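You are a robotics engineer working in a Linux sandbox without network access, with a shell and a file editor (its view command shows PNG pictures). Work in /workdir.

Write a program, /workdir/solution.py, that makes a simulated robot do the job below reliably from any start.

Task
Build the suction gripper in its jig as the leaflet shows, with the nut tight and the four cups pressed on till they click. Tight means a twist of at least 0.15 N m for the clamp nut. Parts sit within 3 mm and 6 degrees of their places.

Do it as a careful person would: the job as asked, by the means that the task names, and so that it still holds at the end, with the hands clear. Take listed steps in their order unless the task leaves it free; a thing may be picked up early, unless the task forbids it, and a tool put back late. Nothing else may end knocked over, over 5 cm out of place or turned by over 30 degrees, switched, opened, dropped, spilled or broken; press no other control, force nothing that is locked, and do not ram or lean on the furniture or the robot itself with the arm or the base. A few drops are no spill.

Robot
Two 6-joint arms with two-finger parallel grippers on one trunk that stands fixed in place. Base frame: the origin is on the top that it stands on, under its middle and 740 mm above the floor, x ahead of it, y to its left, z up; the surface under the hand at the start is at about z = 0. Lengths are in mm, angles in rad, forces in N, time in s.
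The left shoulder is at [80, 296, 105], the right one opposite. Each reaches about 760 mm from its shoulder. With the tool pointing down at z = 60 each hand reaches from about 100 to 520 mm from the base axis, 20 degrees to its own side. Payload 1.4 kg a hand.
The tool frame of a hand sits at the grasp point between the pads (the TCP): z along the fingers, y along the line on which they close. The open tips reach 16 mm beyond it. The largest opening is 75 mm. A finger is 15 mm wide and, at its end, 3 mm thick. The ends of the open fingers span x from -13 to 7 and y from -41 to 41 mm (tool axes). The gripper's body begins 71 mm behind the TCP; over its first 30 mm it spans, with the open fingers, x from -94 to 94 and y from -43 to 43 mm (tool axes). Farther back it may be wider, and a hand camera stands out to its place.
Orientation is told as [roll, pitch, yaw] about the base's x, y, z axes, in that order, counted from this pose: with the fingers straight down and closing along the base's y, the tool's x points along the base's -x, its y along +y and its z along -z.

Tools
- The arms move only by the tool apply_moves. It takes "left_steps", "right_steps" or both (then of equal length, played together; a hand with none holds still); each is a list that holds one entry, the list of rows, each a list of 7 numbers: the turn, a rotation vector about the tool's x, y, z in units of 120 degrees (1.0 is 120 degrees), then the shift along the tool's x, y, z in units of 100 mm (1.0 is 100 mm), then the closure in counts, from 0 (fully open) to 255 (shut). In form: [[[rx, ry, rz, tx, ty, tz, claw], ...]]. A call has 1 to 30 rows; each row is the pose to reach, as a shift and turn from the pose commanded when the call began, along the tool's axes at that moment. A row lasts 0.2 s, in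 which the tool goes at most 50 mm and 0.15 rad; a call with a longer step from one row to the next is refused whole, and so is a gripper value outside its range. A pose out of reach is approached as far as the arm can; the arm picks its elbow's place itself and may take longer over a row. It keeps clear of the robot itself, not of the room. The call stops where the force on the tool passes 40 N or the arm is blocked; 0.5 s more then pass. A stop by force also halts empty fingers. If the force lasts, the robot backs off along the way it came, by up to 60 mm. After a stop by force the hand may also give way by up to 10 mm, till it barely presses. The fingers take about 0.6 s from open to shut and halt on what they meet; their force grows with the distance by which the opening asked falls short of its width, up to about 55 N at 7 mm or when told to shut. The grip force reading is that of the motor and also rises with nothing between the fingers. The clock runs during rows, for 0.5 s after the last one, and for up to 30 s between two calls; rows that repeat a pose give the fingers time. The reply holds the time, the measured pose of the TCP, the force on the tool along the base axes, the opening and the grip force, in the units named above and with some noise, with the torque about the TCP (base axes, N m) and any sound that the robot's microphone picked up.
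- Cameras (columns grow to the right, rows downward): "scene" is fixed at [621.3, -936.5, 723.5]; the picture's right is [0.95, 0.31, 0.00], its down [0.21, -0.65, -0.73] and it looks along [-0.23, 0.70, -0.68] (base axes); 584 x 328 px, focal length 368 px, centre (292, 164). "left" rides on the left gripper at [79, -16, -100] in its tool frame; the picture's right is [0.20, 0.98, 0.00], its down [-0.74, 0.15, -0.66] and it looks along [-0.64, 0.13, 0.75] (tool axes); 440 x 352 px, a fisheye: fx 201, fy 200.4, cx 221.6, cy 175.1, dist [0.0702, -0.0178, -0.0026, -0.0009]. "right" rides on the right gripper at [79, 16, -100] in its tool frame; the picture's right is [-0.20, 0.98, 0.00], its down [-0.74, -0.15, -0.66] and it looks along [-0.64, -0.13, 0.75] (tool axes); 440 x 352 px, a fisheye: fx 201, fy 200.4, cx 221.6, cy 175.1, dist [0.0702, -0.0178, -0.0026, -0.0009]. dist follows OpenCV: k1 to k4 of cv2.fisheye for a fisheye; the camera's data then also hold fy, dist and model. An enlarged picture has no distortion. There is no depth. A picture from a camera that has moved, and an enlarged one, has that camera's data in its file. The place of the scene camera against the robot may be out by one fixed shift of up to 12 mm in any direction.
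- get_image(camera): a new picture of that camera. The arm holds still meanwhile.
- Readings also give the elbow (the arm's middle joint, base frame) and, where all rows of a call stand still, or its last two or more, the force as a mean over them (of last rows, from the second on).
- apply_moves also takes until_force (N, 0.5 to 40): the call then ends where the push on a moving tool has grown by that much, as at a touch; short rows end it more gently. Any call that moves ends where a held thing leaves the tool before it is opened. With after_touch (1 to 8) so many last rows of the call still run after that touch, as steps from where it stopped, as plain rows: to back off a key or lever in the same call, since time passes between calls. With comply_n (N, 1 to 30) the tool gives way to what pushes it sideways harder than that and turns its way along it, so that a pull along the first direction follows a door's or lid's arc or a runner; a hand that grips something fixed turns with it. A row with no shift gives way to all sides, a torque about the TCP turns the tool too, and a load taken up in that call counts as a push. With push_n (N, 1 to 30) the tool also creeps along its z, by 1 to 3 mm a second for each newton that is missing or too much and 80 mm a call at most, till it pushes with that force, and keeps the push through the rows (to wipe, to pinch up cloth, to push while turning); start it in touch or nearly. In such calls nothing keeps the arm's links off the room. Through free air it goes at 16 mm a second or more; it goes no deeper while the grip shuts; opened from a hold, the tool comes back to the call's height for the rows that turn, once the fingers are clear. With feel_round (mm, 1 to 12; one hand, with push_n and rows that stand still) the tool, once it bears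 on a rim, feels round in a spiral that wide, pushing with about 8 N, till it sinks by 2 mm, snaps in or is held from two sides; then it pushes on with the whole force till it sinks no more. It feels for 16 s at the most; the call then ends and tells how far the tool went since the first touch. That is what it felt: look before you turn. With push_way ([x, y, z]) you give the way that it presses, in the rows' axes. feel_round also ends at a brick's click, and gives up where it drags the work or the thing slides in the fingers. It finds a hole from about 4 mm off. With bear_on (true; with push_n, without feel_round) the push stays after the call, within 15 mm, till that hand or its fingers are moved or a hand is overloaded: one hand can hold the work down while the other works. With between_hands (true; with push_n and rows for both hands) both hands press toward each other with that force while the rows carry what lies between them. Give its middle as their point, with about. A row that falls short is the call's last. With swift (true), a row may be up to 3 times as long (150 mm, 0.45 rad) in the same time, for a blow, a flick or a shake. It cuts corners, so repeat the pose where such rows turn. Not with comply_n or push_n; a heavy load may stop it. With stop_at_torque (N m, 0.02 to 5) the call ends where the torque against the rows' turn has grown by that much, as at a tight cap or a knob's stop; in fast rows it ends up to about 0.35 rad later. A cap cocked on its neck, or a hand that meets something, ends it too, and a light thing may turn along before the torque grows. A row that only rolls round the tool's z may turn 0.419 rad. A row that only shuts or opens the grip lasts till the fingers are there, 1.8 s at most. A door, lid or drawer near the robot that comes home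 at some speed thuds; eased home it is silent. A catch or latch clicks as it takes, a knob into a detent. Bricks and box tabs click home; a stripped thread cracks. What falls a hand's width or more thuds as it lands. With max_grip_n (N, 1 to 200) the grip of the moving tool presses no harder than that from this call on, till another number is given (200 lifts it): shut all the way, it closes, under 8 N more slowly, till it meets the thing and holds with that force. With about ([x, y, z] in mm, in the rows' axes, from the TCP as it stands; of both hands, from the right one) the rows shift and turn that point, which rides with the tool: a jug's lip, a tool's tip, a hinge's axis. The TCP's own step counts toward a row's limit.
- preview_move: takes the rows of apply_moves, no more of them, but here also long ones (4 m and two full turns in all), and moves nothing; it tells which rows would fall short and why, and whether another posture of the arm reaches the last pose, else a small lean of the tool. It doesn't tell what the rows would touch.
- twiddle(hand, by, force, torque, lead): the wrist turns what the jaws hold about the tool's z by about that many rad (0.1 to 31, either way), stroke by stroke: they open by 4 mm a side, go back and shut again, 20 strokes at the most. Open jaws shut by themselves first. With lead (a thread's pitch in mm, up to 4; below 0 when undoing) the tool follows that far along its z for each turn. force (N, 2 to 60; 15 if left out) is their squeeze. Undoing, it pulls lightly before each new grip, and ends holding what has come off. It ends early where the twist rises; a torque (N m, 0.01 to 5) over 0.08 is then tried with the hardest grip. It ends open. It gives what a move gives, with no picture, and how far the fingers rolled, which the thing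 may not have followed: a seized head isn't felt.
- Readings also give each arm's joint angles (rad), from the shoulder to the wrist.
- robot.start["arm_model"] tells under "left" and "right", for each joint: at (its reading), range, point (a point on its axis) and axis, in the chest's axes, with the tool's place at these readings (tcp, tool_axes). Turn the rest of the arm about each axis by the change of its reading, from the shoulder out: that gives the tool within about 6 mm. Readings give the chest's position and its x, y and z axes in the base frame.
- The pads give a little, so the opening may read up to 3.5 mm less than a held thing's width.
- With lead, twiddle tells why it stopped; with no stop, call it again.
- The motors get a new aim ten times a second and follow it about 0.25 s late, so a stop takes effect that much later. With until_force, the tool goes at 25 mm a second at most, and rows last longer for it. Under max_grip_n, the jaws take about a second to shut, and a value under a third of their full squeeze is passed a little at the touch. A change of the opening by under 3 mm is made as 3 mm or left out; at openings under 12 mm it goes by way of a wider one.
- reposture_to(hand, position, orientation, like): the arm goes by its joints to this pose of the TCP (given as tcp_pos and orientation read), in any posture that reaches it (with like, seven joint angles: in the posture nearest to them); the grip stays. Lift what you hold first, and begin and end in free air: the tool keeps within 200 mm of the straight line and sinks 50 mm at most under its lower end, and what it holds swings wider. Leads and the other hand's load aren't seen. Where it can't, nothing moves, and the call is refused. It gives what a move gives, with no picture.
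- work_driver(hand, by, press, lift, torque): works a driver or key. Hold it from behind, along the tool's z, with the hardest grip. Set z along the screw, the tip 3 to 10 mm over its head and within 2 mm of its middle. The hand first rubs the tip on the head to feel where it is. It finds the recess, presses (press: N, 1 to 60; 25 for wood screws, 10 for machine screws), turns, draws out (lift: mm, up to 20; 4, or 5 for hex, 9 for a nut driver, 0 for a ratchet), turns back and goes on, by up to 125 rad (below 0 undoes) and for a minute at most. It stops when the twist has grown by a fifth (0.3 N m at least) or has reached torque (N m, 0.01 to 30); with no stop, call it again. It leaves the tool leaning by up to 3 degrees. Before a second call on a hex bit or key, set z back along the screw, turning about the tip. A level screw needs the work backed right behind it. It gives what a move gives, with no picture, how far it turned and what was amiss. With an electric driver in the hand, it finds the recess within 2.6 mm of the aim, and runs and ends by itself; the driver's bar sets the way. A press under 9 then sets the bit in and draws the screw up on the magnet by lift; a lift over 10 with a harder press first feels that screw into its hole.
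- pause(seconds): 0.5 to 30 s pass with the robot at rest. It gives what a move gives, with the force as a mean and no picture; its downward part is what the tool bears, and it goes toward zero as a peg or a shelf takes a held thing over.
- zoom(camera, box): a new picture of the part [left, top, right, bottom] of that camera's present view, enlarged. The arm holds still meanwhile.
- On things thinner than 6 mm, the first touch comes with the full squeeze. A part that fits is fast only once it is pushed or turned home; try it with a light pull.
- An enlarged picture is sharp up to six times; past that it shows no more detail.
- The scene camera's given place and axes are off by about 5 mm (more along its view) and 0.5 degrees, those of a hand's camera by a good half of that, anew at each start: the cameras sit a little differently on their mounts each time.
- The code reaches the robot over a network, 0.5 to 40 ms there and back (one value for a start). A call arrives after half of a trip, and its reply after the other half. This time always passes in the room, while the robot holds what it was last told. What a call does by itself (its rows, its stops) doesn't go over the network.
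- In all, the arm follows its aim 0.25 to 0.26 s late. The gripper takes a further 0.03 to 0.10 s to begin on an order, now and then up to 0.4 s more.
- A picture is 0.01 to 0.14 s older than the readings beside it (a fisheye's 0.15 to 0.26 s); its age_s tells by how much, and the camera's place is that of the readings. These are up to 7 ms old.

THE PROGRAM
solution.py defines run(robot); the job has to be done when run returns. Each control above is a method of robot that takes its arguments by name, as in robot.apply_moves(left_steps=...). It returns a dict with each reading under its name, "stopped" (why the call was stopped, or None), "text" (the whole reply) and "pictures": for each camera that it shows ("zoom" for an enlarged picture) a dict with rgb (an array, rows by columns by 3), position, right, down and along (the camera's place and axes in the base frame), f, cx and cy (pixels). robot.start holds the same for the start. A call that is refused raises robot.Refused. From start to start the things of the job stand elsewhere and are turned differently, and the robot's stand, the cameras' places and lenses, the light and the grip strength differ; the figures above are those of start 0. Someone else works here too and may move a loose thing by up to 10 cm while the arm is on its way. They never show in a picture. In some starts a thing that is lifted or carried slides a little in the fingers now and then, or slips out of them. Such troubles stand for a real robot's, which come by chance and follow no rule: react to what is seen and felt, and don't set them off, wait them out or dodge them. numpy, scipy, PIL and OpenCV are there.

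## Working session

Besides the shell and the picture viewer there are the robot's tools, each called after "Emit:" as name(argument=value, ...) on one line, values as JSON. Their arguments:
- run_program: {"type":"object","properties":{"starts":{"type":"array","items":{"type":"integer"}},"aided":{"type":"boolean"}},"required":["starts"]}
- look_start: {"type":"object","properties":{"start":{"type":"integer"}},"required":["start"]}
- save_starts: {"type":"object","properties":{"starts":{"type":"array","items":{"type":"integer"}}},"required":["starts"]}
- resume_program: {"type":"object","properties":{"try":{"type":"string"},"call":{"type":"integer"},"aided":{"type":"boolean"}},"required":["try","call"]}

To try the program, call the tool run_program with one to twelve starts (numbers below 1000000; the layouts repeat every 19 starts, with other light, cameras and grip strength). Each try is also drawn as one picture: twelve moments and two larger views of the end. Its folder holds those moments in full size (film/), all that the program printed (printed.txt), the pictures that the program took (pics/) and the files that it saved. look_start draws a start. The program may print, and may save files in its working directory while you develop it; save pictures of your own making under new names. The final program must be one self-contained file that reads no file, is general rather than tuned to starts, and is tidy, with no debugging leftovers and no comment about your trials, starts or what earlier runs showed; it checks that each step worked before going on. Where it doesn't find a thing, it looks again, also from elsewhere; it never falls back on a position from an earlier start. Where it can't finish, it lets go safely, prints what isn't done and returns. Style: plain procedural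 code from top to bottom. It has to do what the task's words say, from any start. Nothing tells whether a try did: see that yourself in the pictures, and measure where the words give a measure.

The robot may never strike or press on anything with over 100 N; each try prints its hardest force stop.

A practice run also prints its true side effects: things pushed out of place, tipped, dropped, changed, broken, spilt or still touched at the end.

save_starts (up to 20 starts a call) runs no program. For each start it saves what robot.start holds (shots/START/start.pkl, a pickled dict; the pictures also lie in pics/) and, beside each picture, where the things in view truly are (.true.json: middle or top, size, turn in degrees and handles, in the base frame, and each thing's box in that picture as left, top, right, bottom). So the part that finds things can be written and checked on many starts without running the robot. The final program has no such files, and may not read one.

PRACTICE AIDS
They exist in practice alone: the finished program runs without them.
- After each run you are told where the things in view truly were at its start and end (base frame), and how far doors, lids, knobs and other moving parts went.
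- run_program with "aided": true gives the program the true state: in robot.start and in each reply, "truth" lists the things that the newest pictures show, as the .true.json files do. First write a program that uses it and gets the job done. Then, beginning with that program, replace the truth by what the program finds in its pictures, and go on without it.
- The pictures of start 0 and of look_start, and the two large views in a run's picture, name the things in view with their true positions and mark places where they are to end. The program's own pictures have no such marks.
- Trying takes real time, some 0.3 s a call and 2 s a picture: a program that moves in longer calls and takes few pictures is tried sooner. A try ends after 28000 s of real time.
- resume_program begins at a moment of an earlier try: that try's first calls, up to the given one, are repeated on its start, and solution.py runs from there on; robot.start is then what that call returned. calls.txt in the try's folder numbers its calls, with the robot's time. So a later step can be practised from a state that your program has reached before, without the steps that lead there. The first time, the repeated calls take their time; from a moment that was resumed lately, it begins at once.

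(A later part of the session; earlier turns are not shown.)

```bash
cd /workdir; cat src/30_vision.py src/35_find.py
```

```text
# ------------------------------------------------------------------ vision

def prepared(picture, pose=None):
    """Adds the camera's pose and the picture as lightness and two white-balanced colour planes."""
    told = shift(picture["position"])
    told[:3, :3] = Rotation.from_matrix(np.c_[picture["right"], picture["down"], picture["along"]]).as_matrix()
    rgb = picture["rgb"].astype(np.float32)
    sample = rgb[::4, ::4].reshape(-1, 3)
    sample = sample[(np.ptp(sample, axis=1) < 0.3 * sample.max(1)) & (sample.min(1) > 25) & (sample.max(1) < 250)]
    if len(sample) > 200:
        rgb /= np.median(sample / sample.mean(1, keepdims=True), axis=0).astype(np.float32)
    return dict(picture, told=told, pose=told if pose is None else pose, balanced=rgb, planes=planes_of(rgb),
                size=rgb.shape[1::-1], tints={})


def planes_of(rgb):
    return rgb @ np.array([[0.3, 1, 0.5], [0.55, -1, 0.5], [0.15, 0, -1]], np.float32)


def project(picture, points):
    """Pixels of points given in the camera's own axes."""
    x, y, z = np.moveaxis(np.asarray(points, float), -1, 0)
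    if picture.get("model") == "fisheye":
        r = np.hypot(x, y) + 1e-9
        t = np.minimum(np.arctan2(r, z), 1.4)
        scale = t * np.polyval([*picture["dist"][::-1], 1], t * t) / r
    else:
        scale = 1 / np.maximum(z, 1e-3)
    return np.stack([picture["f"] * scale * x + picture["cx"] - 0.5,
                     picture.get("fy", picture["f"]) * scale * y + picture["cy"] - 0.5], -1)


def pixels(picture, points):
    return project(picture, moved(inv(picture["pose"]), points))


def inside(picture, uv, border=2.0):
    return np.all((uv >= border) & (uv <= np.array(picture["size"]) - 1 - border), axis=-1)


def sampled(image, uv):
    flat = np.ascontiguousarray(uv, np.float32).reshape(-1, uv.shape[-2], 2)
    values = cv2.remap(image, flat, None, cv2.INTER_LINEAR, borderMode=cv2.BORDER_REPLICATE)
    return values.reshape(uv.shape[:-1] + image.shape[2:])


def cast(eye, rays, bodies):
    """Distance to, and shaded colour of, what each ray meets among (shape, pose) bodies."""
    depth, colour = np.full(len(rays), 1e9), np.tile(np.array(TABLE, float), (len(rays), 1))
    for shape, T in bodies:
        origin, local = moved(inv(T), eye), rays @ T[:3, :3]
        for part in shape:
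            towards = part["middle"] - origin
            near = np.flatnonzero((local @ towards) ** 2 > towards @ towards - part["radius"] ** 2)
            if not len(near):
                continue
            slope = local[near] @ part["normals"].T
            t = (part["offsets"] - part["normals"] @ origin) / np.where(np.abs(slope) < 1e-9, 1e-9, slope)
            entries = np.where(slope < -1e-9, t, -1e9)
            enter, leave = entries.max(1), np.where(slope >= -1e-9, t, 1e9).min(1)
            hit = (enter < leave) & (enter > 0) & (enter < depth[near])
            up = part["normals"][entries.argmax(1)[hit]] @ T[2, :3]
            depth[near[hit]] = enter[hit]
            colour[near[hit]] = part["colour"] * (0.62 + 0.38 * np.maximum(up, -0.5))[:, None]
    return depth, colour


def outline(picture, shape, T, others, most=500, faint=False):
    """Visible edge points of a shape: own coordinates, normals in the picture, and the change of colour across.

    With faint, it includes the stretches of the silhouette that have much the colour of what lies behind.
    """
    eye = picture["pose"][:3, 3]
    edges = np.vstack([np.c_[part["edges"], np.full(len(part["edges"]), part["sharp"])] for part in shape])
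    sight = moved(inv(T), eye) - edges[:, :3]
    front = np.c_[np.sum(sight * edges[:, 6:9], 1), np.sum(sight * edges[:, 9:12], 1)] > 0
    crease = front.all(1) & (np.sum(edges[:, 6:9] * edges[:, 9:12], 1) < 0.6)
    edges = edges[(front[:, 0] != front[:, 1]) | crease]
    edges = edges[inside(picture, pixels(picture, moved(T, edges[:, :3])), 4)]
    edges = edges[np.linspace(0, len(edges) - 1, min(len(edges), 2 * most)).astype(int)]
    points, along = moved(T, edges[:, :3]), edges[:, 3:6] @ T[:3, :3].T
    reach = norm(points - eye)
    across = unit(np.cross(along, points - eye))
    uv = pixels(picture, points)
    tangent = unit(pixels(picture, points + 0.1 * along) - uv)
    normal = np.c_[-tangent[:, 1], tangent[:, 0]]
    px_per_mm = np.sum((pixels(picture, points + 0.1 * across) - uv) * normal, 1) / 0.1
    aside = across / np.where(np.abs(px_per_mm) < 1e-3, 1e-3, px_per_mm)[:, None]
    rays = unit(points - eye + np.array([-2.5, -0.3, 0.3, 2.5])[:, None, None] * aside)
    depth, colour = cast(eye, rays.reshape(-1, 3), [(shape, T), *others])
    depth, colour = depth.reshape(4, -1), planes_of(colour.reshape(4, -1, 3))
    change = colour[2] - colour[1]
    clean = np.maximum(norm(colour[0] - colour[1]), norm(colour[3] - colour[2])) < 0.45 * np.maximum(norm(change), 12)
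    marked = np.where(np.ptp(depth[1:3], axis=0) > 4, faint | (norm(change) > 12), edges[:, 13] * norm(change) > 12)
    keep = clean & marked & (depth[1:3].max(0) > reach - 0.3 - norm(aside))
    return edges[keep, :3] - edges[keep, 12:13] * [0, 0, 1], normal[keep], change[keep]


def responses(picture, uv, normal, change, reach):
    """How strongly the picture shows the expected change at each half pixel along the normals.

    With no change given, any counts, lightness most: that is exact on shiny things, whose rims lose their colour.
    """
    steps = np.arange(-reach - 2, reach + 2.1, 0.5)
    line = uv[:, None] + steps[:, None] * normal[:, None]
    tangent = np.c_[-normal[:, 1], normal[:, 0]][:, None]
    profile = sum(sampled(picture["planes"], line + k * tangent) for k in (-1.2, 0, 1.2)) / 3
    slope = ndimage.gaussian_filter1d(profile, 1.8, axis=1, order=1) * 2
    if change is None:
        response = norm(slope * [1, 0.35, 0.35])
    else:
        coloured = norm(change[:, 1:]) > 25
        response = np.einsum("nsc,nc->ns", slope, unit(change * np.where(coloured[:, None], [0.05, 1, 1], [1, 0, 0])))
        response[~coloured] -= 0.5 * norm(slope[~coloured][..., 1:])
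    response[~inside(picture, line, 1)] = 0
    return steps[4:-4], response[:, 4:-4]


def matches(picture, uv, normal, change, reach):
    """Offset along each normal to the likeliest edge, and its strength."""
    steps, response = responses(picture, uv, normal, change, reach)
    peak = (response[:, 1:-1] > response[:, :-2]) & (response[:, 1:-1] >= response[:, 2:])
    merit = np.where(peak, np.minimum(response[:, 1:-1], 25) * np.exp(-(steps[1:-1] / reach) ** 2), 0)
    best, rows = merit.argmax(1) + 1, np.arange(len(uv))
    a, b, c = response[rows, best - 1], response[rows, best], response[rows, best + 1]
    return steps[best] + 0.25 * np.clip((a - c) / np.minimum(a - 2 * b + c, -1e-6), -1, 1), np.where(merit.max(1) > 0, b, 0)


def fit_pose(pictures, shape, T0, spread, others=(), reaches=(8, 4, 2.5), frame=None, start=np.zeros(6), most=500, finish=()):
    """Moves a shape until its edges lie on those in the pictures.

    spread says how far it may be from T0, in mm and rad along the axes of frame (its own, if none is given).
    Returns the pose, the share of its edges that were found, their number, and the pose's covariance.
    """
    frame = T0 if frame is None else frame
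    x, rest = np.array(start, float), inv(frame) @ T0
    prior, nudges = np.diag(1 / np.square(spread)), np.diag([0.01] * 3 + [1e-4] * 3)
    share, count, stiffness = 0.0, 0, prior
    for stage, reach in enumerate([*reaches, *finish]):
        T, found = frame @ motion(x) @ rest, []
        for picture in pictures:
            points, normal, change = outline(picture, shape, T, others, most, stage >= len(reaches))
            if len(points):
                uv = pixels(picture, moved(T, points))
                offset, strength = matches(picture, uv, normal, change if stage < len(reaches) else None, reach)
                found.append((picture, points, normal, np.sum(uv * normal, 1) + offset, strength))
        if not found:
            return T, 0.0, 0, inv(prior)
        strength = np.concatenate([f[4] for f in found])
        trust = np.clip((strength - 1) / 3, 0, 1)

        def misses(v):
            P = frame @ motion(v) @ rest
            return np.concatenate([np.sum(pixels(f[0], moved(P, f[1])) * f[2], 1) - f[3] for f in found])

        for scale in np.geomspace(0.6 * reach, max(0.15 * reach, 0.5), 4):
            miss = misses(x)
            J = np.array([(misses(x + nudge) - miss) / nudge.sum() for nudge in nudges])
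            weight = trust / (1 + (miss / scale) ** 2) ** 2 / (2 * scale) ** 2
            stiffness = (J * weight) @ J.T + prior
            x = x - np.linalg.solve(stiffness, (J * weight) @ miss + prior @ x)
        good = (np.abs(misses(x)) < 0.48 * reach) & (strength > 1.8)
        share, count = good.mean(), int(good.sum())
    return frame @ motion(x) @ rest, share, count, inv(stiffness)


def fit_coil(picture, T0, spread, others, frame):
    """Moves a spring until its wire lies on the bright ridges of a picture; returns its pose and how well it fits."""
    eye, middle = picture["pose"][:3, 3], moved(T0, [0, 0, 12])
    blur = max(0.5 * scale_at(picture, middle), 0.5)
    light = np.log(picture["planes"][..., 0] + 4)
    ridges = np.tanh((cv2.GaussianBlur(light, (0, 0), blur) - cv2.GaussianBlur(light, (0, 0), 3 * blur)) / 0.08)
    mask, gleam = open_view(picture, others), 0.7 * unit(unit(eye - middle) + [0, 0, 1])
    sizes = np.r_[spread, 2]
    x = S["dice"].uniform(-1.6, 1.6, (3000, 7)) * sizes
    for narrow in (0.8, 0.5, 0.3, 0.15):
        own = COIL @ (inv(frame) @ T0 @ turn(2, x[:, 6]))[:, :3, :3].transpose(0, 2, 1) + (inv(frame) @ T0)[:3, 3]
        own = own @ Rotation.from_rotvec(x[:, 3:6]).as_matrix().transpose(0, 2, 1) + x[:, None, :3]
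        wire = moved(frame, own) + gleam
        uv, gaps = pixels(picture, wire), pixels(picture, wire - 2.75 * T0[:3, 2])
        seen = sampled(mask, uv) * sampled(mask, gaps)
        merit = ((sampled(ridges, uv) - sampled(ridges, gaps)) * seen).sum(1) / np.maximum(seen.sum(1), 60)
        order = np.argsort(0.004 * np.square(x / sizes)[:, :6].sum(1) - merit)
        best, share = x[order[0]], 1.8 * merit[order[0]]
        x = np.repeat(x[order[:25]], 24, 0)
        x[1:] += narrow * S["dice"].normal(size=x[1:].shape) * np.minimum(sizes, [1, 1, 1, 0.06, 0.06, 0.06, 0.5])
    return frame @ motion(best[:6]) @ inv(frame) @ T0 @ turn(2, best[6]), share


def narrowing(picture, kind, T, reach):
    """How far to seek a thing's edges (pixels) in each round of a fit, beginning with reach (mm)."""
    scale = scale_at(picture, moved(T, KINDS[kind]["middle"]))
    last = max(2.5, KINDS[kind].get("rough", 0.55) * scale)
    first = max(1.2 * last, reach * scale)
    return np.geomspace(first, last, 3 + int(np.log2(first / last)))


def fit_kind(picture, kind, T0, spread, others, reach, frame):
    """Fits a thing whose edges lie within reach (mm) of where they are at T0; returns its pose and how well it fits."""
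    if kind == "spring":
        return fit_coil(picture, T0, spread, others, frame)
    return fit_pose([picture], KINDS[kind]["shape"], T0, spread, others, narrowing(picture, kind, T0, reach), frame)[:2]


# ----------------------------------------------------------- finding things

HUES = {"red": (-14, 11, 0.5), "orange": (13, 33, 0.5), "brass": (35, 58, 0.42), "green": (61, 170, 0.3), "blue": (195, 230, 0.5)}
ENOUGH = {"light": 0.25, "dark": 0.35, "busy": 0.25}  # how much a thing has to stand out; 0.5 for a colour


def tint_of(rgb, tint):
    """How much each pixel has of a colour, of lightness or of darkness."""
    hue, saturation, value = cv2.split(cv2.cvtColor(rgb.astype(np.float32), cv2.COLOR_RGB2HSV))
    if tint in HUES:
        low, high, least = HUES[tint]
        off = np.abs(wrap(hue - (low + high) / 2, 360)) - (high - low) / 2
        return np.clip(0.5 - off / 4, 0, 1) * np.clip((saturation - least) * 8 + 0.5, 0, 1) * (value > 12)
    return np.log(value + 4) * (-1 if tint == "dark" else 1)


def tint_map(picture, tint, px_per_mm):
    """A picture's map of one tint; "busy" is fine detail, such as print or a spring's wire."""
    blur = 2 ** np.clip(np.round(np.log2(0.6 * px_per_mm) * 2) / 2, -0.5, 2) if tint == "busy" else 0.7
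    if (tint, blur) not in picture["tints"]:
        if tint == "busy":
            light = np.log(picture["planes"][..., 0] + 4)
            detail = np.abs(cv2.GaussianBlur(light, (0, 0), blur) - cv2.GaussianBlur(light, (0, 0), 2.5 * blur))
            values = np.clip(cv2.GaussianBlur(detail, (0, 0), 1.5 * blur) / 0.05, 0, 1)
        else:
            values = tint_of(cv2.GaussianBlur(picture["balanced"], (0, 0), blur), tint)
        picture["tints"][tint, blur] = values.astype(np.float32)
    return picture["tints"][tint, blur]


def open_view(picture, bodies):
    """1 where none of the bodies covers the picture."""
    mask = np.ones(picture["size"][::-1], np.uint8)
    for shape, T in bodies:
        for part in shape:
            corners = moved(inv(picture["pose"]) @ T, part["corners"])
            ahead, behind = corners[corners[:, 2] > 10], corners[corners[:, 2] <= 10]
            a, b = np.repeat(ahead, len(behind), 0), np.tile(behind, (len(ahead), 1))
            corners = np.vstack([ahead, a + (b - a) * (10 - a[:, 2:]) / (b[:, 2:] - a[:, 2:])])
            if len(corners):
                cv2.fillConvexPoly(mask, cv2.convexHull(np.clip(project(picture, corners), -3e4, 3e4).astype(np.int32)), 0)
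    return cv2.copyMakeBorder(mask[1:-1, 1:-1], 1, 1, 1, 1, cv2.BORDER_CONSTANT).astype(np.float32)


def rays_through(picture, uv):
    local = np.concatenate([(uv + 0.5 - [picture["cx"], picture["cy"]]) / picture["f"], np.ones_like(uv[..., :1])], -1)
    return unit(local @ picture["pose"][:3, :3].T)


def at_height(picture, uv, z):
    eye, ray = picture["pose"][:3, 3], rays_through(picture, uv)
    return eye + ray * (z - eye[2]) / ray[..., 2:]


def scale_at(picture, point):
    return picture["f"] / max(moved(inv(picture["pose"]), point)[2], 20)


def blobs(picture, mask, kind, centre, reach, height):
    """Spots at a height over the table where a blob of the kind's tint and size shows, the clearest first."""
    size, tint = KINDS[kind]["size"], KINDS[kind]["tint"]
    step = np.clip(size / 5, 2.5, 6)
    line = np.arange(-reach - 2 * size, reach + 2 * size, step)
    grid = np.stack([*np.meshgrid(centre[0] + line, centre[1] + line), np.full((len(line),) * 2, height)], -1)
    uv = pixels(picture, grid)
    seen = sampled(mask, uv)
    values = sampled(tint_map(picture, tint, scale_at(picture, [*centre[:2], 0])), uv) * seen
    (inner, cover), (outer, wide) = [[cv2.GaussianBlur(m, (0, 0), k * size / step) for m in (values, seen)] for k in (0.45, 1.4)]
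    merit = np.where((cover > 0.3) & (norm(grid[..., :2] - centre[:2]) < reach), inner / (cover + 1e-6) - outer / (wide + 1e-6), 0)
    peaks = (merit == ndimage.maximum_filter(merit, int(1.5 * size / step) | 1)) & (merit > 0.03)
    return grid[peaks][np.argsort(-merit[peaks])]


def slide(picture, mask, kind, T, reach):
    """Slides a thing's silhouette over its map; returns how well it stands out at best, and the pose there."""
    shape, tint = KINDS[kind]["shape"], KINDS[kind]["tint"]
    middle = moved(T, KINDS[kind]["middle"])
    scale = scale_at(picture, middle)
    corners = pixels(picture, moved(T, np.vstack([part["corners"] for part in shape])))
    low, high = corners.min(0), corners.max(0)
    cell = (high - low).max() / 36
    rim, spare = 4, int(np.clip(reach * scale / cell, 2, 40))
    uv = np.stack(np.meshgrid(*[np.arange(a - (rim + spare) * cell, b + (rim + spare) * cell, cell) for a, b in zip(low, high)]), -1)
    rays = rays_through(picture, uv[spare:-spare, spare:-spare])
    depth, colour = cast(picture["pose"][:3, 3], rays.reshape(-1, 3), [(shape, T)])
    body = (depth < 1e8).reshape(rays.shape[:2]).astype(np.uint8)
    around = cv2.dilate(body, np.ones((2 * rim - 1,) * 2, np.uint8)) - body
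    if tint != "busy":
        shown = tint_of(colour.reshape(rays.shape), tint)
        body = body * (shown > shown[0, 0] + 0.3)
    seen = sampled(mask, uv)
    values = sampled(tint_map(picture, tint, scale), uv) * seen
    (inner, cover), (outer, wide) = [[cv2.matchTemplate(m, np.float32(w / max(w.sum(), 1)), cv2.TM_CCORR) for m in (values, seen)]
                                     for w in (body, around)]
    merit = np.where((cover > 0.45) & (wide > 0.3), (inner / (cover + 1e-6) - outer / (wide + 1e-6)) * np.minimum(cover + 0.3, 1), -1)
    row, column = np.unravel_index(merit.argmax(), merit.shape)
    there = at_height(picture, pixels(picture, middle) + (np.array([column, row]) - spare) * cell, middle[2])
    return merit.max(), shift(there - middle) @ T


def find(picture, kind, centre, reach, hiding, rests=(np.eye(4),), most=1, sureness=2.0):
    """The things of a kind within reach of a spot, as (merit, pose), the surest first.

    hiding are the bodies that may cover them; sureness is how well the table's height is known (mm).
    """
    about, mask, found = KINDS[kind], open_view(picture, hiding), []
    height = np.mean([moved(rest, about["middle"])[2] for rest in rests])
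    for blob in blobs(picture, mask, kind, np.asarray(centre, float), reach, height)[:3 * most + 3]:
        trials = []
        for rest in rests:
            folds = about["folds"] if lean_of(rest) < 0.1 else 1
            for yaw in np.arange(0, 2 * np.pi / folds - 0.01, np.pi / 12) if folds else [0]:
                T = turn(2, yaw) @ rest
                T = shift(*(blob - moved(T, about["middle"]))[:2]) @ T
                trials.append(slide(picture, mask, kind, T, 0.8 * about["size"] + 2))
        trials.sort(key=lambda trial: -trial[0])
        fits = []
        for standing, T in trials[:2]:
            if standing > ENOUGH.get(about["tint"], 0.5) and standing > 0.85 * trials[0][0]:
                T, share = settle_on_table(picture, kind, T, hiding, 0.08 * about["size"] + 2, sureness)
                fits.append((share, standing, T))
        if fits:
            share, standing, T = max(fits, key=lambda fit: fit[0])
            if all(norm(T[:2, 3] - other[:2, 3]) > about["size"] for _, _, other in found):
                found.append((share, standing, T))
    return sorted(found, key=lambda f: -f[0])


def settle_on_table(picture, kind, T, hiding, reach, sureness, thorough=False):
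    """Fits a thing that rests on a level surface and lies within reach (mm) of T."""
    spread = [2 * reach, 2 * reach, sureness, sureness / 800, sureness / 800, 0.3 if KINDS[kind]["folds"] or lean_of(T) > 0.1 else 1e-4]
    starts = [T, T @ turn(2, np.pi)] if kind == "ejector" else [T]  # its dark body alone doesn't tell which way round it is
    best = T, 0.0
    for x, y in ((0, 0), (1, 0), (-1, 0), (0, 1), (0, -1)):
        for P in shift(x * reach, y * reach) @ np.array(starts):
            best = max(best, fit_kind(picture, kind, P, spread, hiding, reach, shift(moved(P, KINDS[kind]["middle"]))), key=lambda fit: fit[1])
        if best[1] > 0.75 or not thorough:
            break
    return best
```

```bash
cd /workdir; cat -n src/50_survey.py
```

```text
     1	
     2	
     3	# ------------------------------------------------------------------ looking
     4	
     5	STOCK = {"hub": 1, "stem": 4, "long arm": 1, "short arm": 1, "ejector": 1, "nut": 1, "spring": 4, "cup": 4, "tray": 1}
     6	TABLE_MIDDLE, TABLE_REACH = np.array([350.0, 0.0]), 760
     7	
     8	
     9	def things(kind=None, state=None):
    10	    return [t for t in S["things"] if kind in (None, t["kind"]) and state in (None, t["state"])]
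    11	
    12	
    13	def add_thing(kind, pose, state="loose"):
    14	    S["things"].append(dict(kind=kind, pose=pose, state=state, failures=[]))
    15	    log("add", kind, vector(pose)[:3], np.degrees(yaw_of(pose)))  # dev
    16	    return S["things"][-1]
    17	
    18	
    19	def forget(thing):
    20	    """Strikes off a part that is not where it was thought to be; the next search begins there."""
    21	    S["things"] = [other for other in S["things"] if other is not thing]
    22	    S["lost at"], thing["state"] = thing["pose"][:3, 3], "lost"
    23	    log("FORGET", thing["kind"], thing["pose"][:3, 3])  # dev
    24	
    25	
    26	def on_table(T):
    27	    """The same pose, level and with the table at its proper height."""
    28	    return upright(T[0, 3], T[1, 3], yaw_of(T))
    29	
    30	
    31	def nearest_twin(kind, T, like):
    32	    """Of the poses in which a thing looks the same as at T, the one nearest to another."""
    33	    spin, folds = yaw_of(inv(T) @ like), KINDS[kind]["folds"]
    34	    return T @ turn(2, spin - wrap(spin, 2 * np.pi / folds) if folds else spin)
    35	
    36	
    37	def bodies(camera, but=(), margin=None):
    38	    """All that a camera may see, as (shape, pose); with a margin, as hulls that are so much too big."""
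    39	    found = []
    40	    for thing in S["things"]:
    41	        about = KINDS[thing["kind"]]
    42	        if about["shape"] and thing["state"] != "held" and not any(thing is b for b in but):
    43	            found.append((about["shape"] if margin is None else filled(about["hulls"], margin), thing["pose"]))
    44	    for hand in HANDS:
    45	        arm = S[hand]
    46	        found.append((fingers(arm["gap"]), tool_at(hand)) if hand == camera else (filled(arm_hulls(hand), 8), np.eye(4)))
    47	        if arm["load"] and not any(arm["load"] is b for b in but):
    48	            found.append((KINDS[arm["load"]["kind"]]["shape"], tool_at(hand) @ arm["grip"]))
    49	    return found
    50	
    51	
    52	def peek(camera, points, margin=10.0):
    53	    """An enlarged picture that takes in the points and so many mm round them."""
    54	    lens = S["scene"] if camera == "scene" else S[camera]["fisheye"]
    55	    pose = S["scene error"] @ lens["told"] if camera == "scene" else tool_at(camera) @ S[camera]["lens"]
    56	    local = moved(inv(pose), np.reshape(points, (-1, 3)))
    57	    uv, extra = project(lens, local), (margin * lens["f"] / norm(local))[:, None]
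    58	    limit = np.array(lens["size"])
    59	    low, high = np.clip((uv - extra).min(0), 0, limit), np.clip((uv + extra).max(0), 0, limit)
    60	    side = np.clip((high - low).max(), 60, 300)
    61	    corner = np.clip((low + high - side) / 2, 0, limit - side)
    62	    reply = S["robot"].zoom(camera=camera, box=[int(v) for v in (*corner, *(corner + side))])
    63	    return prepared(reply["pictures"]["zoom"], pose)
    64	
    65	
    66	def corners_of(kind, T):
    67	    signs = np.array(list(itertools.product((-1, 1), repeat=3)))
    68	    return np.vstack([moved(T @ frame, signs * half) for frame, half, _ in KINDS[kind]["hulls"]])
    69	
    70	
    71	def scene_picture():
    72	    """The scene camera's view of the table at four times its size, pieced together."""
    73	    whole = prepared(S["robot"].get_image(camera="scene")["pictures"]["scene"])
    74	    width, height = np.array(whole["size"]) // 4
    75	    rgb = cv2.resize(whole["rgb"][:4 * height, :4 * width].astype(np.float32), None, fx=4, fy=4)
    76	    spots = pixels(whole, table_spots(40))
    77	    for i, j in np.unique((spots[inside(whole, spots, 0)] // [width, height]).astype(int).clip(0, 3), axis=0):
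    78	        box = [int(v) for v in (i * width, j * height, (i + 1) * width, (j + 1) * height)]
    79	        tile = cv2.resize(S["robot"].zoom(camera="scene", box=box)["pictures"]["zoom"]["rgb"], (4 * width, 4 * height))
    80	        area = rgb[4 * box[1]:4 * box[3], 4 * box[0]:4 * box[2]]
    81	        area[:] = tile * (area.mean((0, 1)) / tile.mean((0, 1)))
    82	    picture = prepared(dict(whole, rgb=rgb, f=4 * whole["f"], cx=4 * whole["cx"], cy=4 * whole["cy"]))
    83	    return dict(picture, pose=S["scene error"] @ picture["told"])
    84	
    85	
    86	def table_spots(step):
    87	    """Spots on the table that a hand can reach."""
    88	    spots = np.stack(np.meshgrid(np.arange(-60, 800, step), np.arange(-720, 721, step), 0.0), -1).reshape(-1, 3)
    89	    reach = np.array([norm(spots[:, :2] - S[hand]["base"][:2]) for hand in HANDS]).min(0)
    90	    return spots[(reach > 110) & (reach < 740)]
    91	
    92	
    93	def parked(hand, swing):
    94	    return np.array([swing * np.sign(S[hand]["base"][1]), -0.45, 1.9, 1.45, 0, 0])
    95	
    96	
    97	def park_swings(hand):
    98	    """The swings at which an arm can wait, those that hide least from the scene camera first."""
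    99	    whole, spots = S["scene"], table_spots(25)
   100	    weight, swings = np.exp(-(norm(spots[:, :2] - [330, 0]) / 350) ** 2), np.array([0.9, 1.2, 1.5, 1.9, 2.3])
   101	    seen = [weight @ sampled(open_view(whole, [(filled(arm_hulls(hand, parked(hand, swing))), np.eye(4))]), pixels(whole, spots))
   102	            for swing in swings]
   103	    return swings[np.argsort(-np.array(seen) / weight.sum() + 0.02 * np.abs(swings - 1.5))]
   104	
   105	
   106	def draw_back(hand, swing):
   107	    """Folds an arm and swings it aside; nothing on the table has to be known for that."""
   108	    folded = parked(hand, swing)
   109	    return follow(hand, spaced(hand, [S[hand]["q"], np.r_[S[hand]["q"][0], folded[1:]], folded], 38, 0.115), 75)
   110	
   111	
   112	def find_jig(camera, picture, centre, reach):
   113	    """Adds the jig if a picture shows it; the scene camera is levelled by it."""
   114	    found = find(picture, "jig", centre, reach, bodies(camera, margin=8), sureness=12)
   115	    log("jig", camera, [f[:2] for f in found])  # dev
   116	    if found and found[0][0] > 0.6:
   117	        seen = fit_pose([picture], KINDS["jig"]["shape"], found[0][2], [5, 5, 8, 0.006, 0.006, 0.02], bodies(camera))[0]
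   118	        jig = on_table(shift(0.5 * (at_height(picture, pixels(picture, seen[:3, 3]), 0) - seen[:3, 3])) @ seen)
   119	        picture["pose"] = jig @ inv(seen) @ picture["pose"]
   120	        S["jig"], S["adrift"] = add_thing("jig", jig, "fixed"), camera != "scene"
   121	        if camera == "scene":
   122	            S["scene error"] = jig @ inv(seen)
   123	
   124	
   125	def find_jig_and_leaflet():
   126	    """Finds both: with the scene camera, or else with the hands' cameras from high up. Returns the scene camera's picture."""
   127	    for choice in range(2):
   128	        for hand in HANDS:
   129	            draw_back(hand, park_swings(hand)[choice])
   130	        overview = scene_picture()
   131	        S["overview"] = open_view(S["scene"], bodies("scene", margin=10))
   132	        if not things("jig"):
   133	            find_jig("scene", overview, TABLE_MIDDLE, 450)
   134	        if things("jig"):
   135	            find_leaflet("scene", overview)
   136	        if things("leaflet"):
   137	            return overview
   138	    for (shoulder, elbow), swing, hand in itertools.product(((-0.42, 1.62), (-0.55, 1.45)), (0.3, -0.4, 1.0), HANDS):
   139	        if not things("leaflet") and go_to(hand, np.r_[parked(hand, swing)[0], shoulder, elbow, 1.45, 0, 0], 75):
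   140	            picture = peek(hand, moved(tool_at(hand), [[x, y, 300] for x in (-200, 120) for y in (-300, 300)]))
   141	            if not things("jig"):
   142	                find_jig(hand, picture, at_height(picture, np.array(picture["size"]) / 2, 0), 300)
   143	                if things("jig"):
   144	                    find_leaflet("scene", overview)
   145	            if things("jig") and not things("leaflet"):
   146	                find_leaflet(hand, picture)
   147	    return overview
   148	
   149	
   150	def find_leaflet(camera, picture):
   151	    hiding = bodies(camera, margin=8)
   152	    mask, shape, fits = open_view(picture, hiding), KINDS["leaflet"]["shape"], []
   153	    for blob in blobs(picture, mask, "leaflet", TABLE_MIDDLE, TABLE_REACH, KINDS["leaflet"]["middle"][2])[:2]:
   154	        facing = np.arctan2(blob[1], blob[0]) - np.pi / 2
   155	        trials = [slide(picture, mask, "leaflet", upright(*blob[:2], facing + yaw) @ shift(0, 26), 120)
   156	                  for yaw in np.arange(-1.2, 1.21, 0.12)]
   157	        for standing, T in sorted(trials, key=lambda trial: -trial[0])[:5]:
   158	            for nudge in (-20, 0, 20):
   159	                P, share = settle_on_table(picture, "leaflet", T @ shift(0, nudge), hiding, 25, 2)
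   160	                fits.append((share + slide(picture, mask, "leaflet", P, 0)[0], P))
   161	    merit, T = max(fits, key=lambda fit: fit[0], default=(0, None))
   162	    log("leaflet", merit, np.round(sorted([f[0] for f in fits])[::-1], 2))  # dev
   163	    if merit > 0.65:
   164	        add_thing("leaflet", on_table(T), "fixed")
   165	        along = nearest_twin("jig", S["jig"]["pose"], T)
   166	        add_thing("wall", upright(T[0, 3], T[1, 3], yaw_of(along)) @ shift(0, 110), "fixed")
   167	
   168	
   169	def jig_guesses(picture, hiding):
   170	    """Where the jig may be in a picture from a camera that is turned and shifted by more than is known; the likeliest first."""
   171	    jig, eye, mask, guesses = S["jig"]["pose"], picture["pose"][:3, 3], open_view(picture, hiding), []
   172	    for yaw, farther in itertools.product((-0.12, 0, 0.12), (-0.14, -0.07, 0, 0.07, 0.14)):
   173	        T = shift(farther * (jig[:3, 3] - eye)) @ jig @ turn(2, yaw)
   174	        standing, P = slide(picture, mask, "jig", T, 70)
   175	        swing = np.cross(*[unit(moved(pose, KINDS["jig"]["middle"]) - eye) for pose in (T, P)])
   176	        guesses.append((standing, shift(eye) @ motion([0, 0, 0, *swing]) @ shift(-eye) @ T))
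   177	    return [T for _, T in sorted(guesses, key=lambda guess: -guess[0])]
   178	
   179	
   180	def sight_jig(hand, sighting):
   181	    """Measures the jig in a picture from a hand's camera; returns whether it was seen well."""
   182	    arm, jig, shape = S[hand], S["jig"]["pose"], KINDS["jig"]["shape"]
   183	    tool = tool_at(hand, sighting["q"])
   184	    picture, hiding = dict(sighting["picture"], pose=tool @ arm["lens"]), [(fingers(75), tool)]
   185	
   186	    def fitted(T, reach):
   187	        reaches = np.geomspace(max(reach * scale_at(picture, T[:3, 3]), 6), 2.5, 6)
   188	        return fit_pose([picture], shape, T, [20, 20, 20, 0.1, 0.1, 0.1], hiding, reaches)
   189	
   190	    best = fitted(picture["pose"] @ sighting["seen"], 4) if "seen" in sighting else fitted(jig, 10)
   191	    for T in [jig, *jig_guesses(picture, hiding)[:4]] if best[1] < 0.85 else []:
   192	        if best[1] < 0.85:
   193	            best = max(best, fitted(T, 15), fitted(T, 7), key=lambda fit: fit[1])
   194	    T, share, count, doubt = best
   195	    log("sight jig", hand, round(share, 2), count, round(picture["f"]), vector(inv(jig) @ T) * [1, 1, 1, 1000, 1000, 1000], np.sqrt(np.diag(doubt)) * [1, 1, 1, 1000, 1000, 1000])  # dev
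   196	    if share < 0.85: show("jig", picture, [(shape, T)], hiding)  # dev
   197	    doubt = 2 * doubt + np.diag(np.square([0.5, 0.5, 0.3, 0.001, 0.001, 0.002]))
   198	    sighting.update(seen=inv(picture["pose"]) @ T, weight=np.linalg.cholesky(inv(doubt)))
   199	    return share > 0.75 and count > 60
   200	
   201	
   202	def viewpoints(hand, swings, count):
   203	    """Random arm angles at which the hand points downward, well clear of all things."""
   204	    angles = S["dice"].uniform([swings[0], -0.6, 0.7, 0, -0.6, -1.9], [swings[1], 1.2, 2.5, 1.45, 0.6, 1.9], (count, 6))
   205	    tools = tool_at(hand, angles)
   206	    able = (tools[:, 2, 2] < -0.65) & (tools[:, 2, 3] > 120) & (tools[:, 2, 3] < 330)
   207	    room, lowest = clearance(tools[able], gripper_balls(hand, 75), surroundings(hand) + KINDS["mast"]["hulls"], 60)
   208	    return angles[able][(room > 55) & (lowest > 110) & (own_room(hand, angles[able], 75) > 5)]
   209	
   210	
   211	def in_view(hand, angles, points):
   212	    """For each set of angles: which points the hand's camera shows clear of the fingers, and the way to them."""
   213	    tools = tool_at(hand, angles)
   214	    sight = points - (tools @ S[hand]["lens"])[:, None, :3, 3]
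   215	    local = sight @ tools[:, :3, :3]
   216	    ahead, aside = np.arctan2(-local[..., 0], local[..., 2]), np.arctan2(np.abs(local[..., 1]), norm(local[..., ::2]))
   217	    return (ahead > 0) & (ahead < 0.6) & (aside < 0.6), sight
   218	
   219	
   220	def jig_views(hand, count):
   221	    """Arm angles, as unlike as may be, from which the hand's camera has a good view of the jig."""
   222	    jig = S["jig"]["pose"]
   223	    way = jig[:2, 3] - S[hand]["base"][:2]
   224	    angles = viewpoints(hand, np.arctan2(way[1], way[0]) + np.array([-0.7, 0.7]), 30000)
   225	    shown, sight = in_view(hand, angles, moved(jig, [[x, y, 23] for x in (-120, 0, 120) for y in (-82, 0, 82)]))
   226	    distance = norm(sight[:, 4])
   227	    good = (shown.mean(1) > 0.6) & (distance < max(300, norm(way) - 170)) & (sight[:, 4, 2] < -0.55 * distance)
   228	    angles, merit = angles[good], (shown.mean(1) + distance / 400 - 0.1 * norm(angles[:, 4:]))[good]
   229	    log("views", len(angles))  # dev
   230	    views = [angles[merit.argmax()]] if len(angles) else []
   231	    while 0 < len(views) < count:
   232	        views.append(angles[np.argmax(norm((angles[:, None] - views) * [2, 1.5, 1.5, 1.5, 1.5, 0.7]).min(1))])
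   233	    return views
   234	
   235	
   236	def learn_lens(hand, pictures):
   237	    """Finds how a hand's camera truly sits, from its view of the open fingers."""
   238	    arm = S[hand]
   239	    own, shape, lens = [dict(picture, pose=arm["told lens"]) for picture in pictures], fingers(75), arm["told lens"]
   240	    spread = [4, 4, 8, 0.005, 0.005, 0.005]
   241	    fits = [fit_pose(own[:2], shape, np.eye(4), spread, (), (20, 10, 5, 2.5), lens, [x, 0, z, 0, 0, 0], 60)
   242	            for x, z in itertools.product((-4, 0, 4), (-8, 0, 8))]
   243	    start = vector(inv(lens) @ max(fits, key=lambda fit: fit[1])[0] @ lens)
   244	    T, share, _, _ = fit_pose(own, shape, np.eye(4), spread, (), (5, 3, 2.5), lens, start, 150)
   245	    log("lens", hand, np.round([f[1] for f in fits], 2), share, vector(T) * [1, 1, 1, 1000, 1000, 1000])  # dev
   246	    show("lens", own[0], [(fingers(75), T)], [])  # dev
   247	    arm["lens"] = inv(T) @ arm["told lens"]
   248	    adopt(hand, arm["errors"])
   249	
   250	
   251	def anchor_jig(hand):
   252	    """Moves a jig that only a hand's camera has found so that this arm stands where it is told to."""
   253	    arm = S[hand]
   254	    drift = upright(*(arm["base"][:2] + arm["errors"][7:9]), arm["errors"][0] + arm["errors"][12]) @ shift(*-arm["base"][:2])
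   255	    S["jig"]["pose"], S["adrift"] = inv(drift) @ S["jig"]["pose"], False
   256	    log("anchor", milli(drift), S["jig"]["pose"][:3, 3])  # dev
   257	    arm["errors"][[0, 7, 8, 12]] = 0
   258	    learn_errors(hand)
   259	
   260	
   261	def calibrate(hand, count):
   262	    """Learns an arm's errors from views of the jig. Returns whether there were enough."""
   263	    arm, views, sightings, close_ups = S[hand], jig_views(hand, count), [], []
   264	    while views:
   265	        view = views.pop(np.argmin(norm(np.array(views) - arm["q"])) if sightings else 0)
   266	        if not go_to(hand, view, 75):
   267	            continue
   268	        margin = 50 if len(arm["sightings"]) < 2 else 15
   269	        sightings.append(dict(q=arm["q"], picture=peek(hand, corners_of("jig", S["jig"]["pose"]), margin)))
   270	        if len(close_ups) < 4:
   271	            close_ups.append(peek(hand, moved(tool_at(hand), [[0, 45, 10], [0, -45, 10]])))
   272	        if sight_jig(hand, sightings[-1]):
   273	            arm["sightings"].append(sightings[-1])
   274	            learn_errors(hand)
   275	    if arm["sightings"]:
   276	        learn_lens(hand, close_ups)
   277	        arm["sightings"] = [sighting for sighting in sightings if sight_jig(hand, sighting)]
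   278	    if len(arm["sightings"]) < 3:
   279	        return False
   280	    learn_errors(hand)
   281	    if S["adrift"]:
   282	        anchor_jig(hand)
   283	    log(hand, "errors", arm["errors"][:6] * 1000, arm["errors"][6:] * ([1] * 4 + [1000] * 3 + [1] * 3 + [1000] * 3), "rms", S["rms"], len(arm["sightings"]))  # dev
   284	    return True
   285	
   286	
   287	def label_side():
   288	    """Finds the jig's axes as the leaflet has them, with the label toward -x."""
   289	    patch, ink = np.stack(np.meshgrid(np.arange(-108, -35, 0.5), np.arange(-74, -54, 0.5), 23.0), -1)[:, :, 0], np.zeros(2)
   290	    sightings = [sighting for hand in HANDS for sighting in S[hand]["sightings"]]
   291	    for sighting, side in itertools.product(sightings, (0, 1)):
   292	        picture = sighting["picture"]
   293	        uv = project(picture, moved(sighting["seen"] @ turn(2, side * np.pi), patch))
   294	        light = sampled(np.log(picture["planes"][..., 0] + 4), uv)
   295	        detail = np.abs(light - cv2.GaussianBlur(light, (0, 0), 4)) * inside(picture, uv)
   296	        ink[side] += np.minimum(detail, 0.05).mean()
   297	    log("label", ink * 1000)  # dev
   298	    for sighting in sightings:
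   299	        del sighting["picture"]
   300	    S["front"] = S["jig"]["pose"] @ turn(2, np.pi * ink.argmax())
   301	
   302	
   303	def missing():
   304	    return [kind for kind, count in STOCK.items() if len(things(kind)) < count]
   305	
   306	
   307	def refit(picture, kind, T, hiding, reach):
   308	    """Fits a part that rests within reach (mm) of T. Returns how well it stands out, how well it fits, and its pose."""
   309	    standing, T = slide(picture, open_view(picture, hiding), kind, T, reach)
   310	    T, share = settle_on_table(picture, kind, T, hiding, 0.03 * KINDS[kind]["size"] + 2.5, 1.0, thorough=True)
   311	    return standing, share, T
   312	
   313	
   314	def spot(camera, picture, kind, centre, reach, most, but=()):
   315	    """The poses of up to most parts of a kind that a picture shows; a close-up settles what is doubtful."""
   316	    found = find(picture, kind, centre, reach, bodies(camera, but, margin=2), most=most, sureness=3)
   317	    log("stock", camera, kind, [(round(float(a), 2), round(float(b), 2), *T[:2, 3].round().astype(int).tolist()) for a, b, T in found])  # dev
   318	    found, poses = [f for f in found if is_free(kind, f[2], but)], []
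   319	    if kind == "spring":  # its wire is too fine to show from afar
   320	        found = sorted([(0.5, standing, T) for _, standing, T in found if standing > 0.3], key=lambda f: -f[1])
   321	    for share, _, T in found[:most + 2]:
   322	        if 0.35 < share < 0.7 and len(poses) < most:
   323	            _, share, T = refit(peek(camera, corners_of(kind, T), 25), kind, on_table(T), bodies(camera, but), 10)
   324	            log("   close-up", kind, round(float(share), 2), T[:2, 3])  # dev
   325	        if share > 0.6:
   326	            poses.append(on_table(T))
   327	    return poses[:most]
   328	
   329	
   330	def take_stock(camera, picture, centre, reach):
   331	    """Adds the missing parts that a picture shows."""
   332	    for kind in sorted(missing(), key=lambda kind: KINDS[kind]["tint"] not in HUES):
   333	        for T in spot(camera, picture, kind, centre, reach, STOCK[kind] - len(things(kind))):
   334	            if is_free(kind, T):
   335	                add_thing(kind, T)
   336	
   337	
   338	def is_free(kind, T, but=()):
   339	    """Whether a thing could stand there, beside all else that is known."""
   340	    centre = moved(T, KINDS[kind]["middle"])[None]
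   341	    return all(distances(centre, one)[0] > 3 for one in thing_hulls(but) + arm_hulls("left")[:2] + arm_hulls("right")[:2])
   342	
   343	
   344	def search(kinds):
   345	    """Looks over the table with the hands' cameras, from one place after another, until no part of these kinds is missing.
   346	
   347	    It begins near where a part was lost, or else with what the scene camera could not see.
   348	    """
   349	    near, S["lost at"] = S["lost at"], None
   350	    spots = moved(S["front"], np.stack(np.meshgrid(np.arange(-600, 601, 25), np.arange(-380, 330, 25), 15), -1).reshape(-1, 3))
   351	    spots = spots[np.all([distances(spots, one) > 5 for one in thing_hulls(things(state="loose"))], axis=0)]
   352	    worth = np.exp(-(norm((moved(inv(S["front"]), spots)) / [520, 300, 1e9])) ** 4)
   353	    if near is None:
   354	        worth *= 1 - 0.7 * sampled(S["overview"], pixels(S["scene"], spots))
   355	    else:
   356	        worth = 0.01 * worth + np.exp(-(norm(spots[:, :2] - near[:2]) / 130) ** 2)
   357	    views = []
   358	    for hand in HANDS:
   359	        angles = viewpoints(hand, (-2.3, 2.3), 7000)
   360	        shown, sight = in_view(hand, angles, spots)
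   361	        views += [(hand, q, good) for q, good in zip(angles, shown & (norm(sight) < 400) & (sight[..., 2] < -0.6 * norm(sight)))]
   362	    for _ in range(30):
   363	        if not set(missing()) & set(kinds):
   364	            break
   365	        hand, q, good = views.pop(np.argmax([worth[good].sum() * (1 + 0.4 * (hand == S["working"])) for hand, _, good in views]))
   366	        if good.any() and go_to(hand, q, 75):
   367	            picture = peek(hand, spots[good], 25)
   368	            log("search", hand, spots[good].mean(0), good.sum(), round(worth.sum()), missing())  # dev
   369	            take_stock(hand, picture, spots[good].mean(0)[:2], 260)
   370	            worth[good] *= 0.5 - 0.38 * sampled(open_view(picture, bodies(hand)), pixels(picture, spots[good]))
   371	
   372	
   373	def make_room(hand, goal=None):
   374	    """Parks the other arm before this one sets to work, on the side away from the angles that it goes to."""
   375	    other, S["working"] = other_of(hand), hand
   376	    if goal is not None:
   377	        tools, balls = tool_at(hand, goal)[None], gripper_balls(hand, 75)
   378	        rests = np.array([parked(other, swing) + [0, out, -out, 0, 0, 0] for out in (0, 0.65) for swing in (1.5, 0.9, 2.2, 0.3)])
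   379	        room, _ = clearance(tool_at(other, rests), gripper_balls(other, 75), thing_hulls())
   380	        rests = [S[other]["rest"], *rests[(room > 15) & (own_room(other, rests, 75) > 3)]]
   381	        S[other]["rest"] = max(rests, key=lambda q: clearance(tools, balls, arm_hulls(other, q)[2:], 110.0)[0][0])
   382	    if norm(S[other]["q"] - S[other]["rest"]) < 0.2:
   383	        return True
   384	    if norm(tool_at(hand)[:2, 3] - S[other]["base"][:2]) < 330:
   385	        travel(hand, S[hand]["rest"])
   386	    return travel(other, S[other]["rest"], 75)
   387	
   388	
   389	def go_to(hand, goal, gap=None):
   390	    return not np.isnan(goal).any() and make_room(hand, goal) and travel(hand, goal, gap)
   391	
   392	
   393	def begin(robot):
   394	    S.update(robot=robot, things=[], heard="", working=None, dice=np.random.default_rng(0),
   395	             scene=prepared(robot.start["pictures"]["scene"]))
   396	    S["scene error"], S["lost at"] = np.eye(4), None
   397	    for hand in HANDS:
   398	        shoulder = robot.start["arm_model"][hand]["point"]
   399	        base = np.array([*shoulder[0][:2], robot.start["chest position"][2]])
   400	        S[hand] = dict(base=base, bias=np.zeros(6), claw=0, load=None, sightings=[], levels=[],
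   401	                       fisheye=prepared(robot.start["pictures"][hand]))
   402	    note(robot.start)
   403	    for hand in HANDS:
   404	        arm = S[hand]
   405	        arm["lens"] = arm["told lens"] = inv(forward(hand, arm["q"])) @ arm["fisheye"]["told"]
   406	        adopt(hand, np.zeros(len(DOUBT)))
   407	    for hand in HANDS:
   408	        S[hand]["rest"] = parked(hand, park_swings(hand)[0])
   409	        reset_aim(hand)
   410	    add_thing("mast", np.eye(4), "fixed")
   411	
   412	
   413	def survey():
   414	    """Finds all things and learns both arms' errors. Returns what stands in the way of the job, if anything."""
   415	    picture = find_jig_and_leaflet()
   416	    if not things("leaflet"):
   417	        return "the jig or the leaflet was not found"
   418	    if not S["adrift"]:
   419	        take_stock("scene", picture, TABLE_MIDDLE, TABLE_REACH)
   420	    S["main"] = min(HANDS, key=lambda hand: norm(S["jig"]["pose"][:2, 3] - S[hand]["base"][:2]))
   421	    for hand in sorted(HANDS, key=lambda hand: (hand == S["main"]) != S["adrift"]):
   422	        if not calibrate(hand, 10 if hand == S["main"] else 7):
   423	            return "the %s arm could not be measured against the jig" % hand
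   424	    things("mast")[0]["pose"] = upright(*np.mean([S[hand]["errors"][7:9] for hand in HANDS], axis=0))
   425	    label_side()
   426	    search(STOCK)
```

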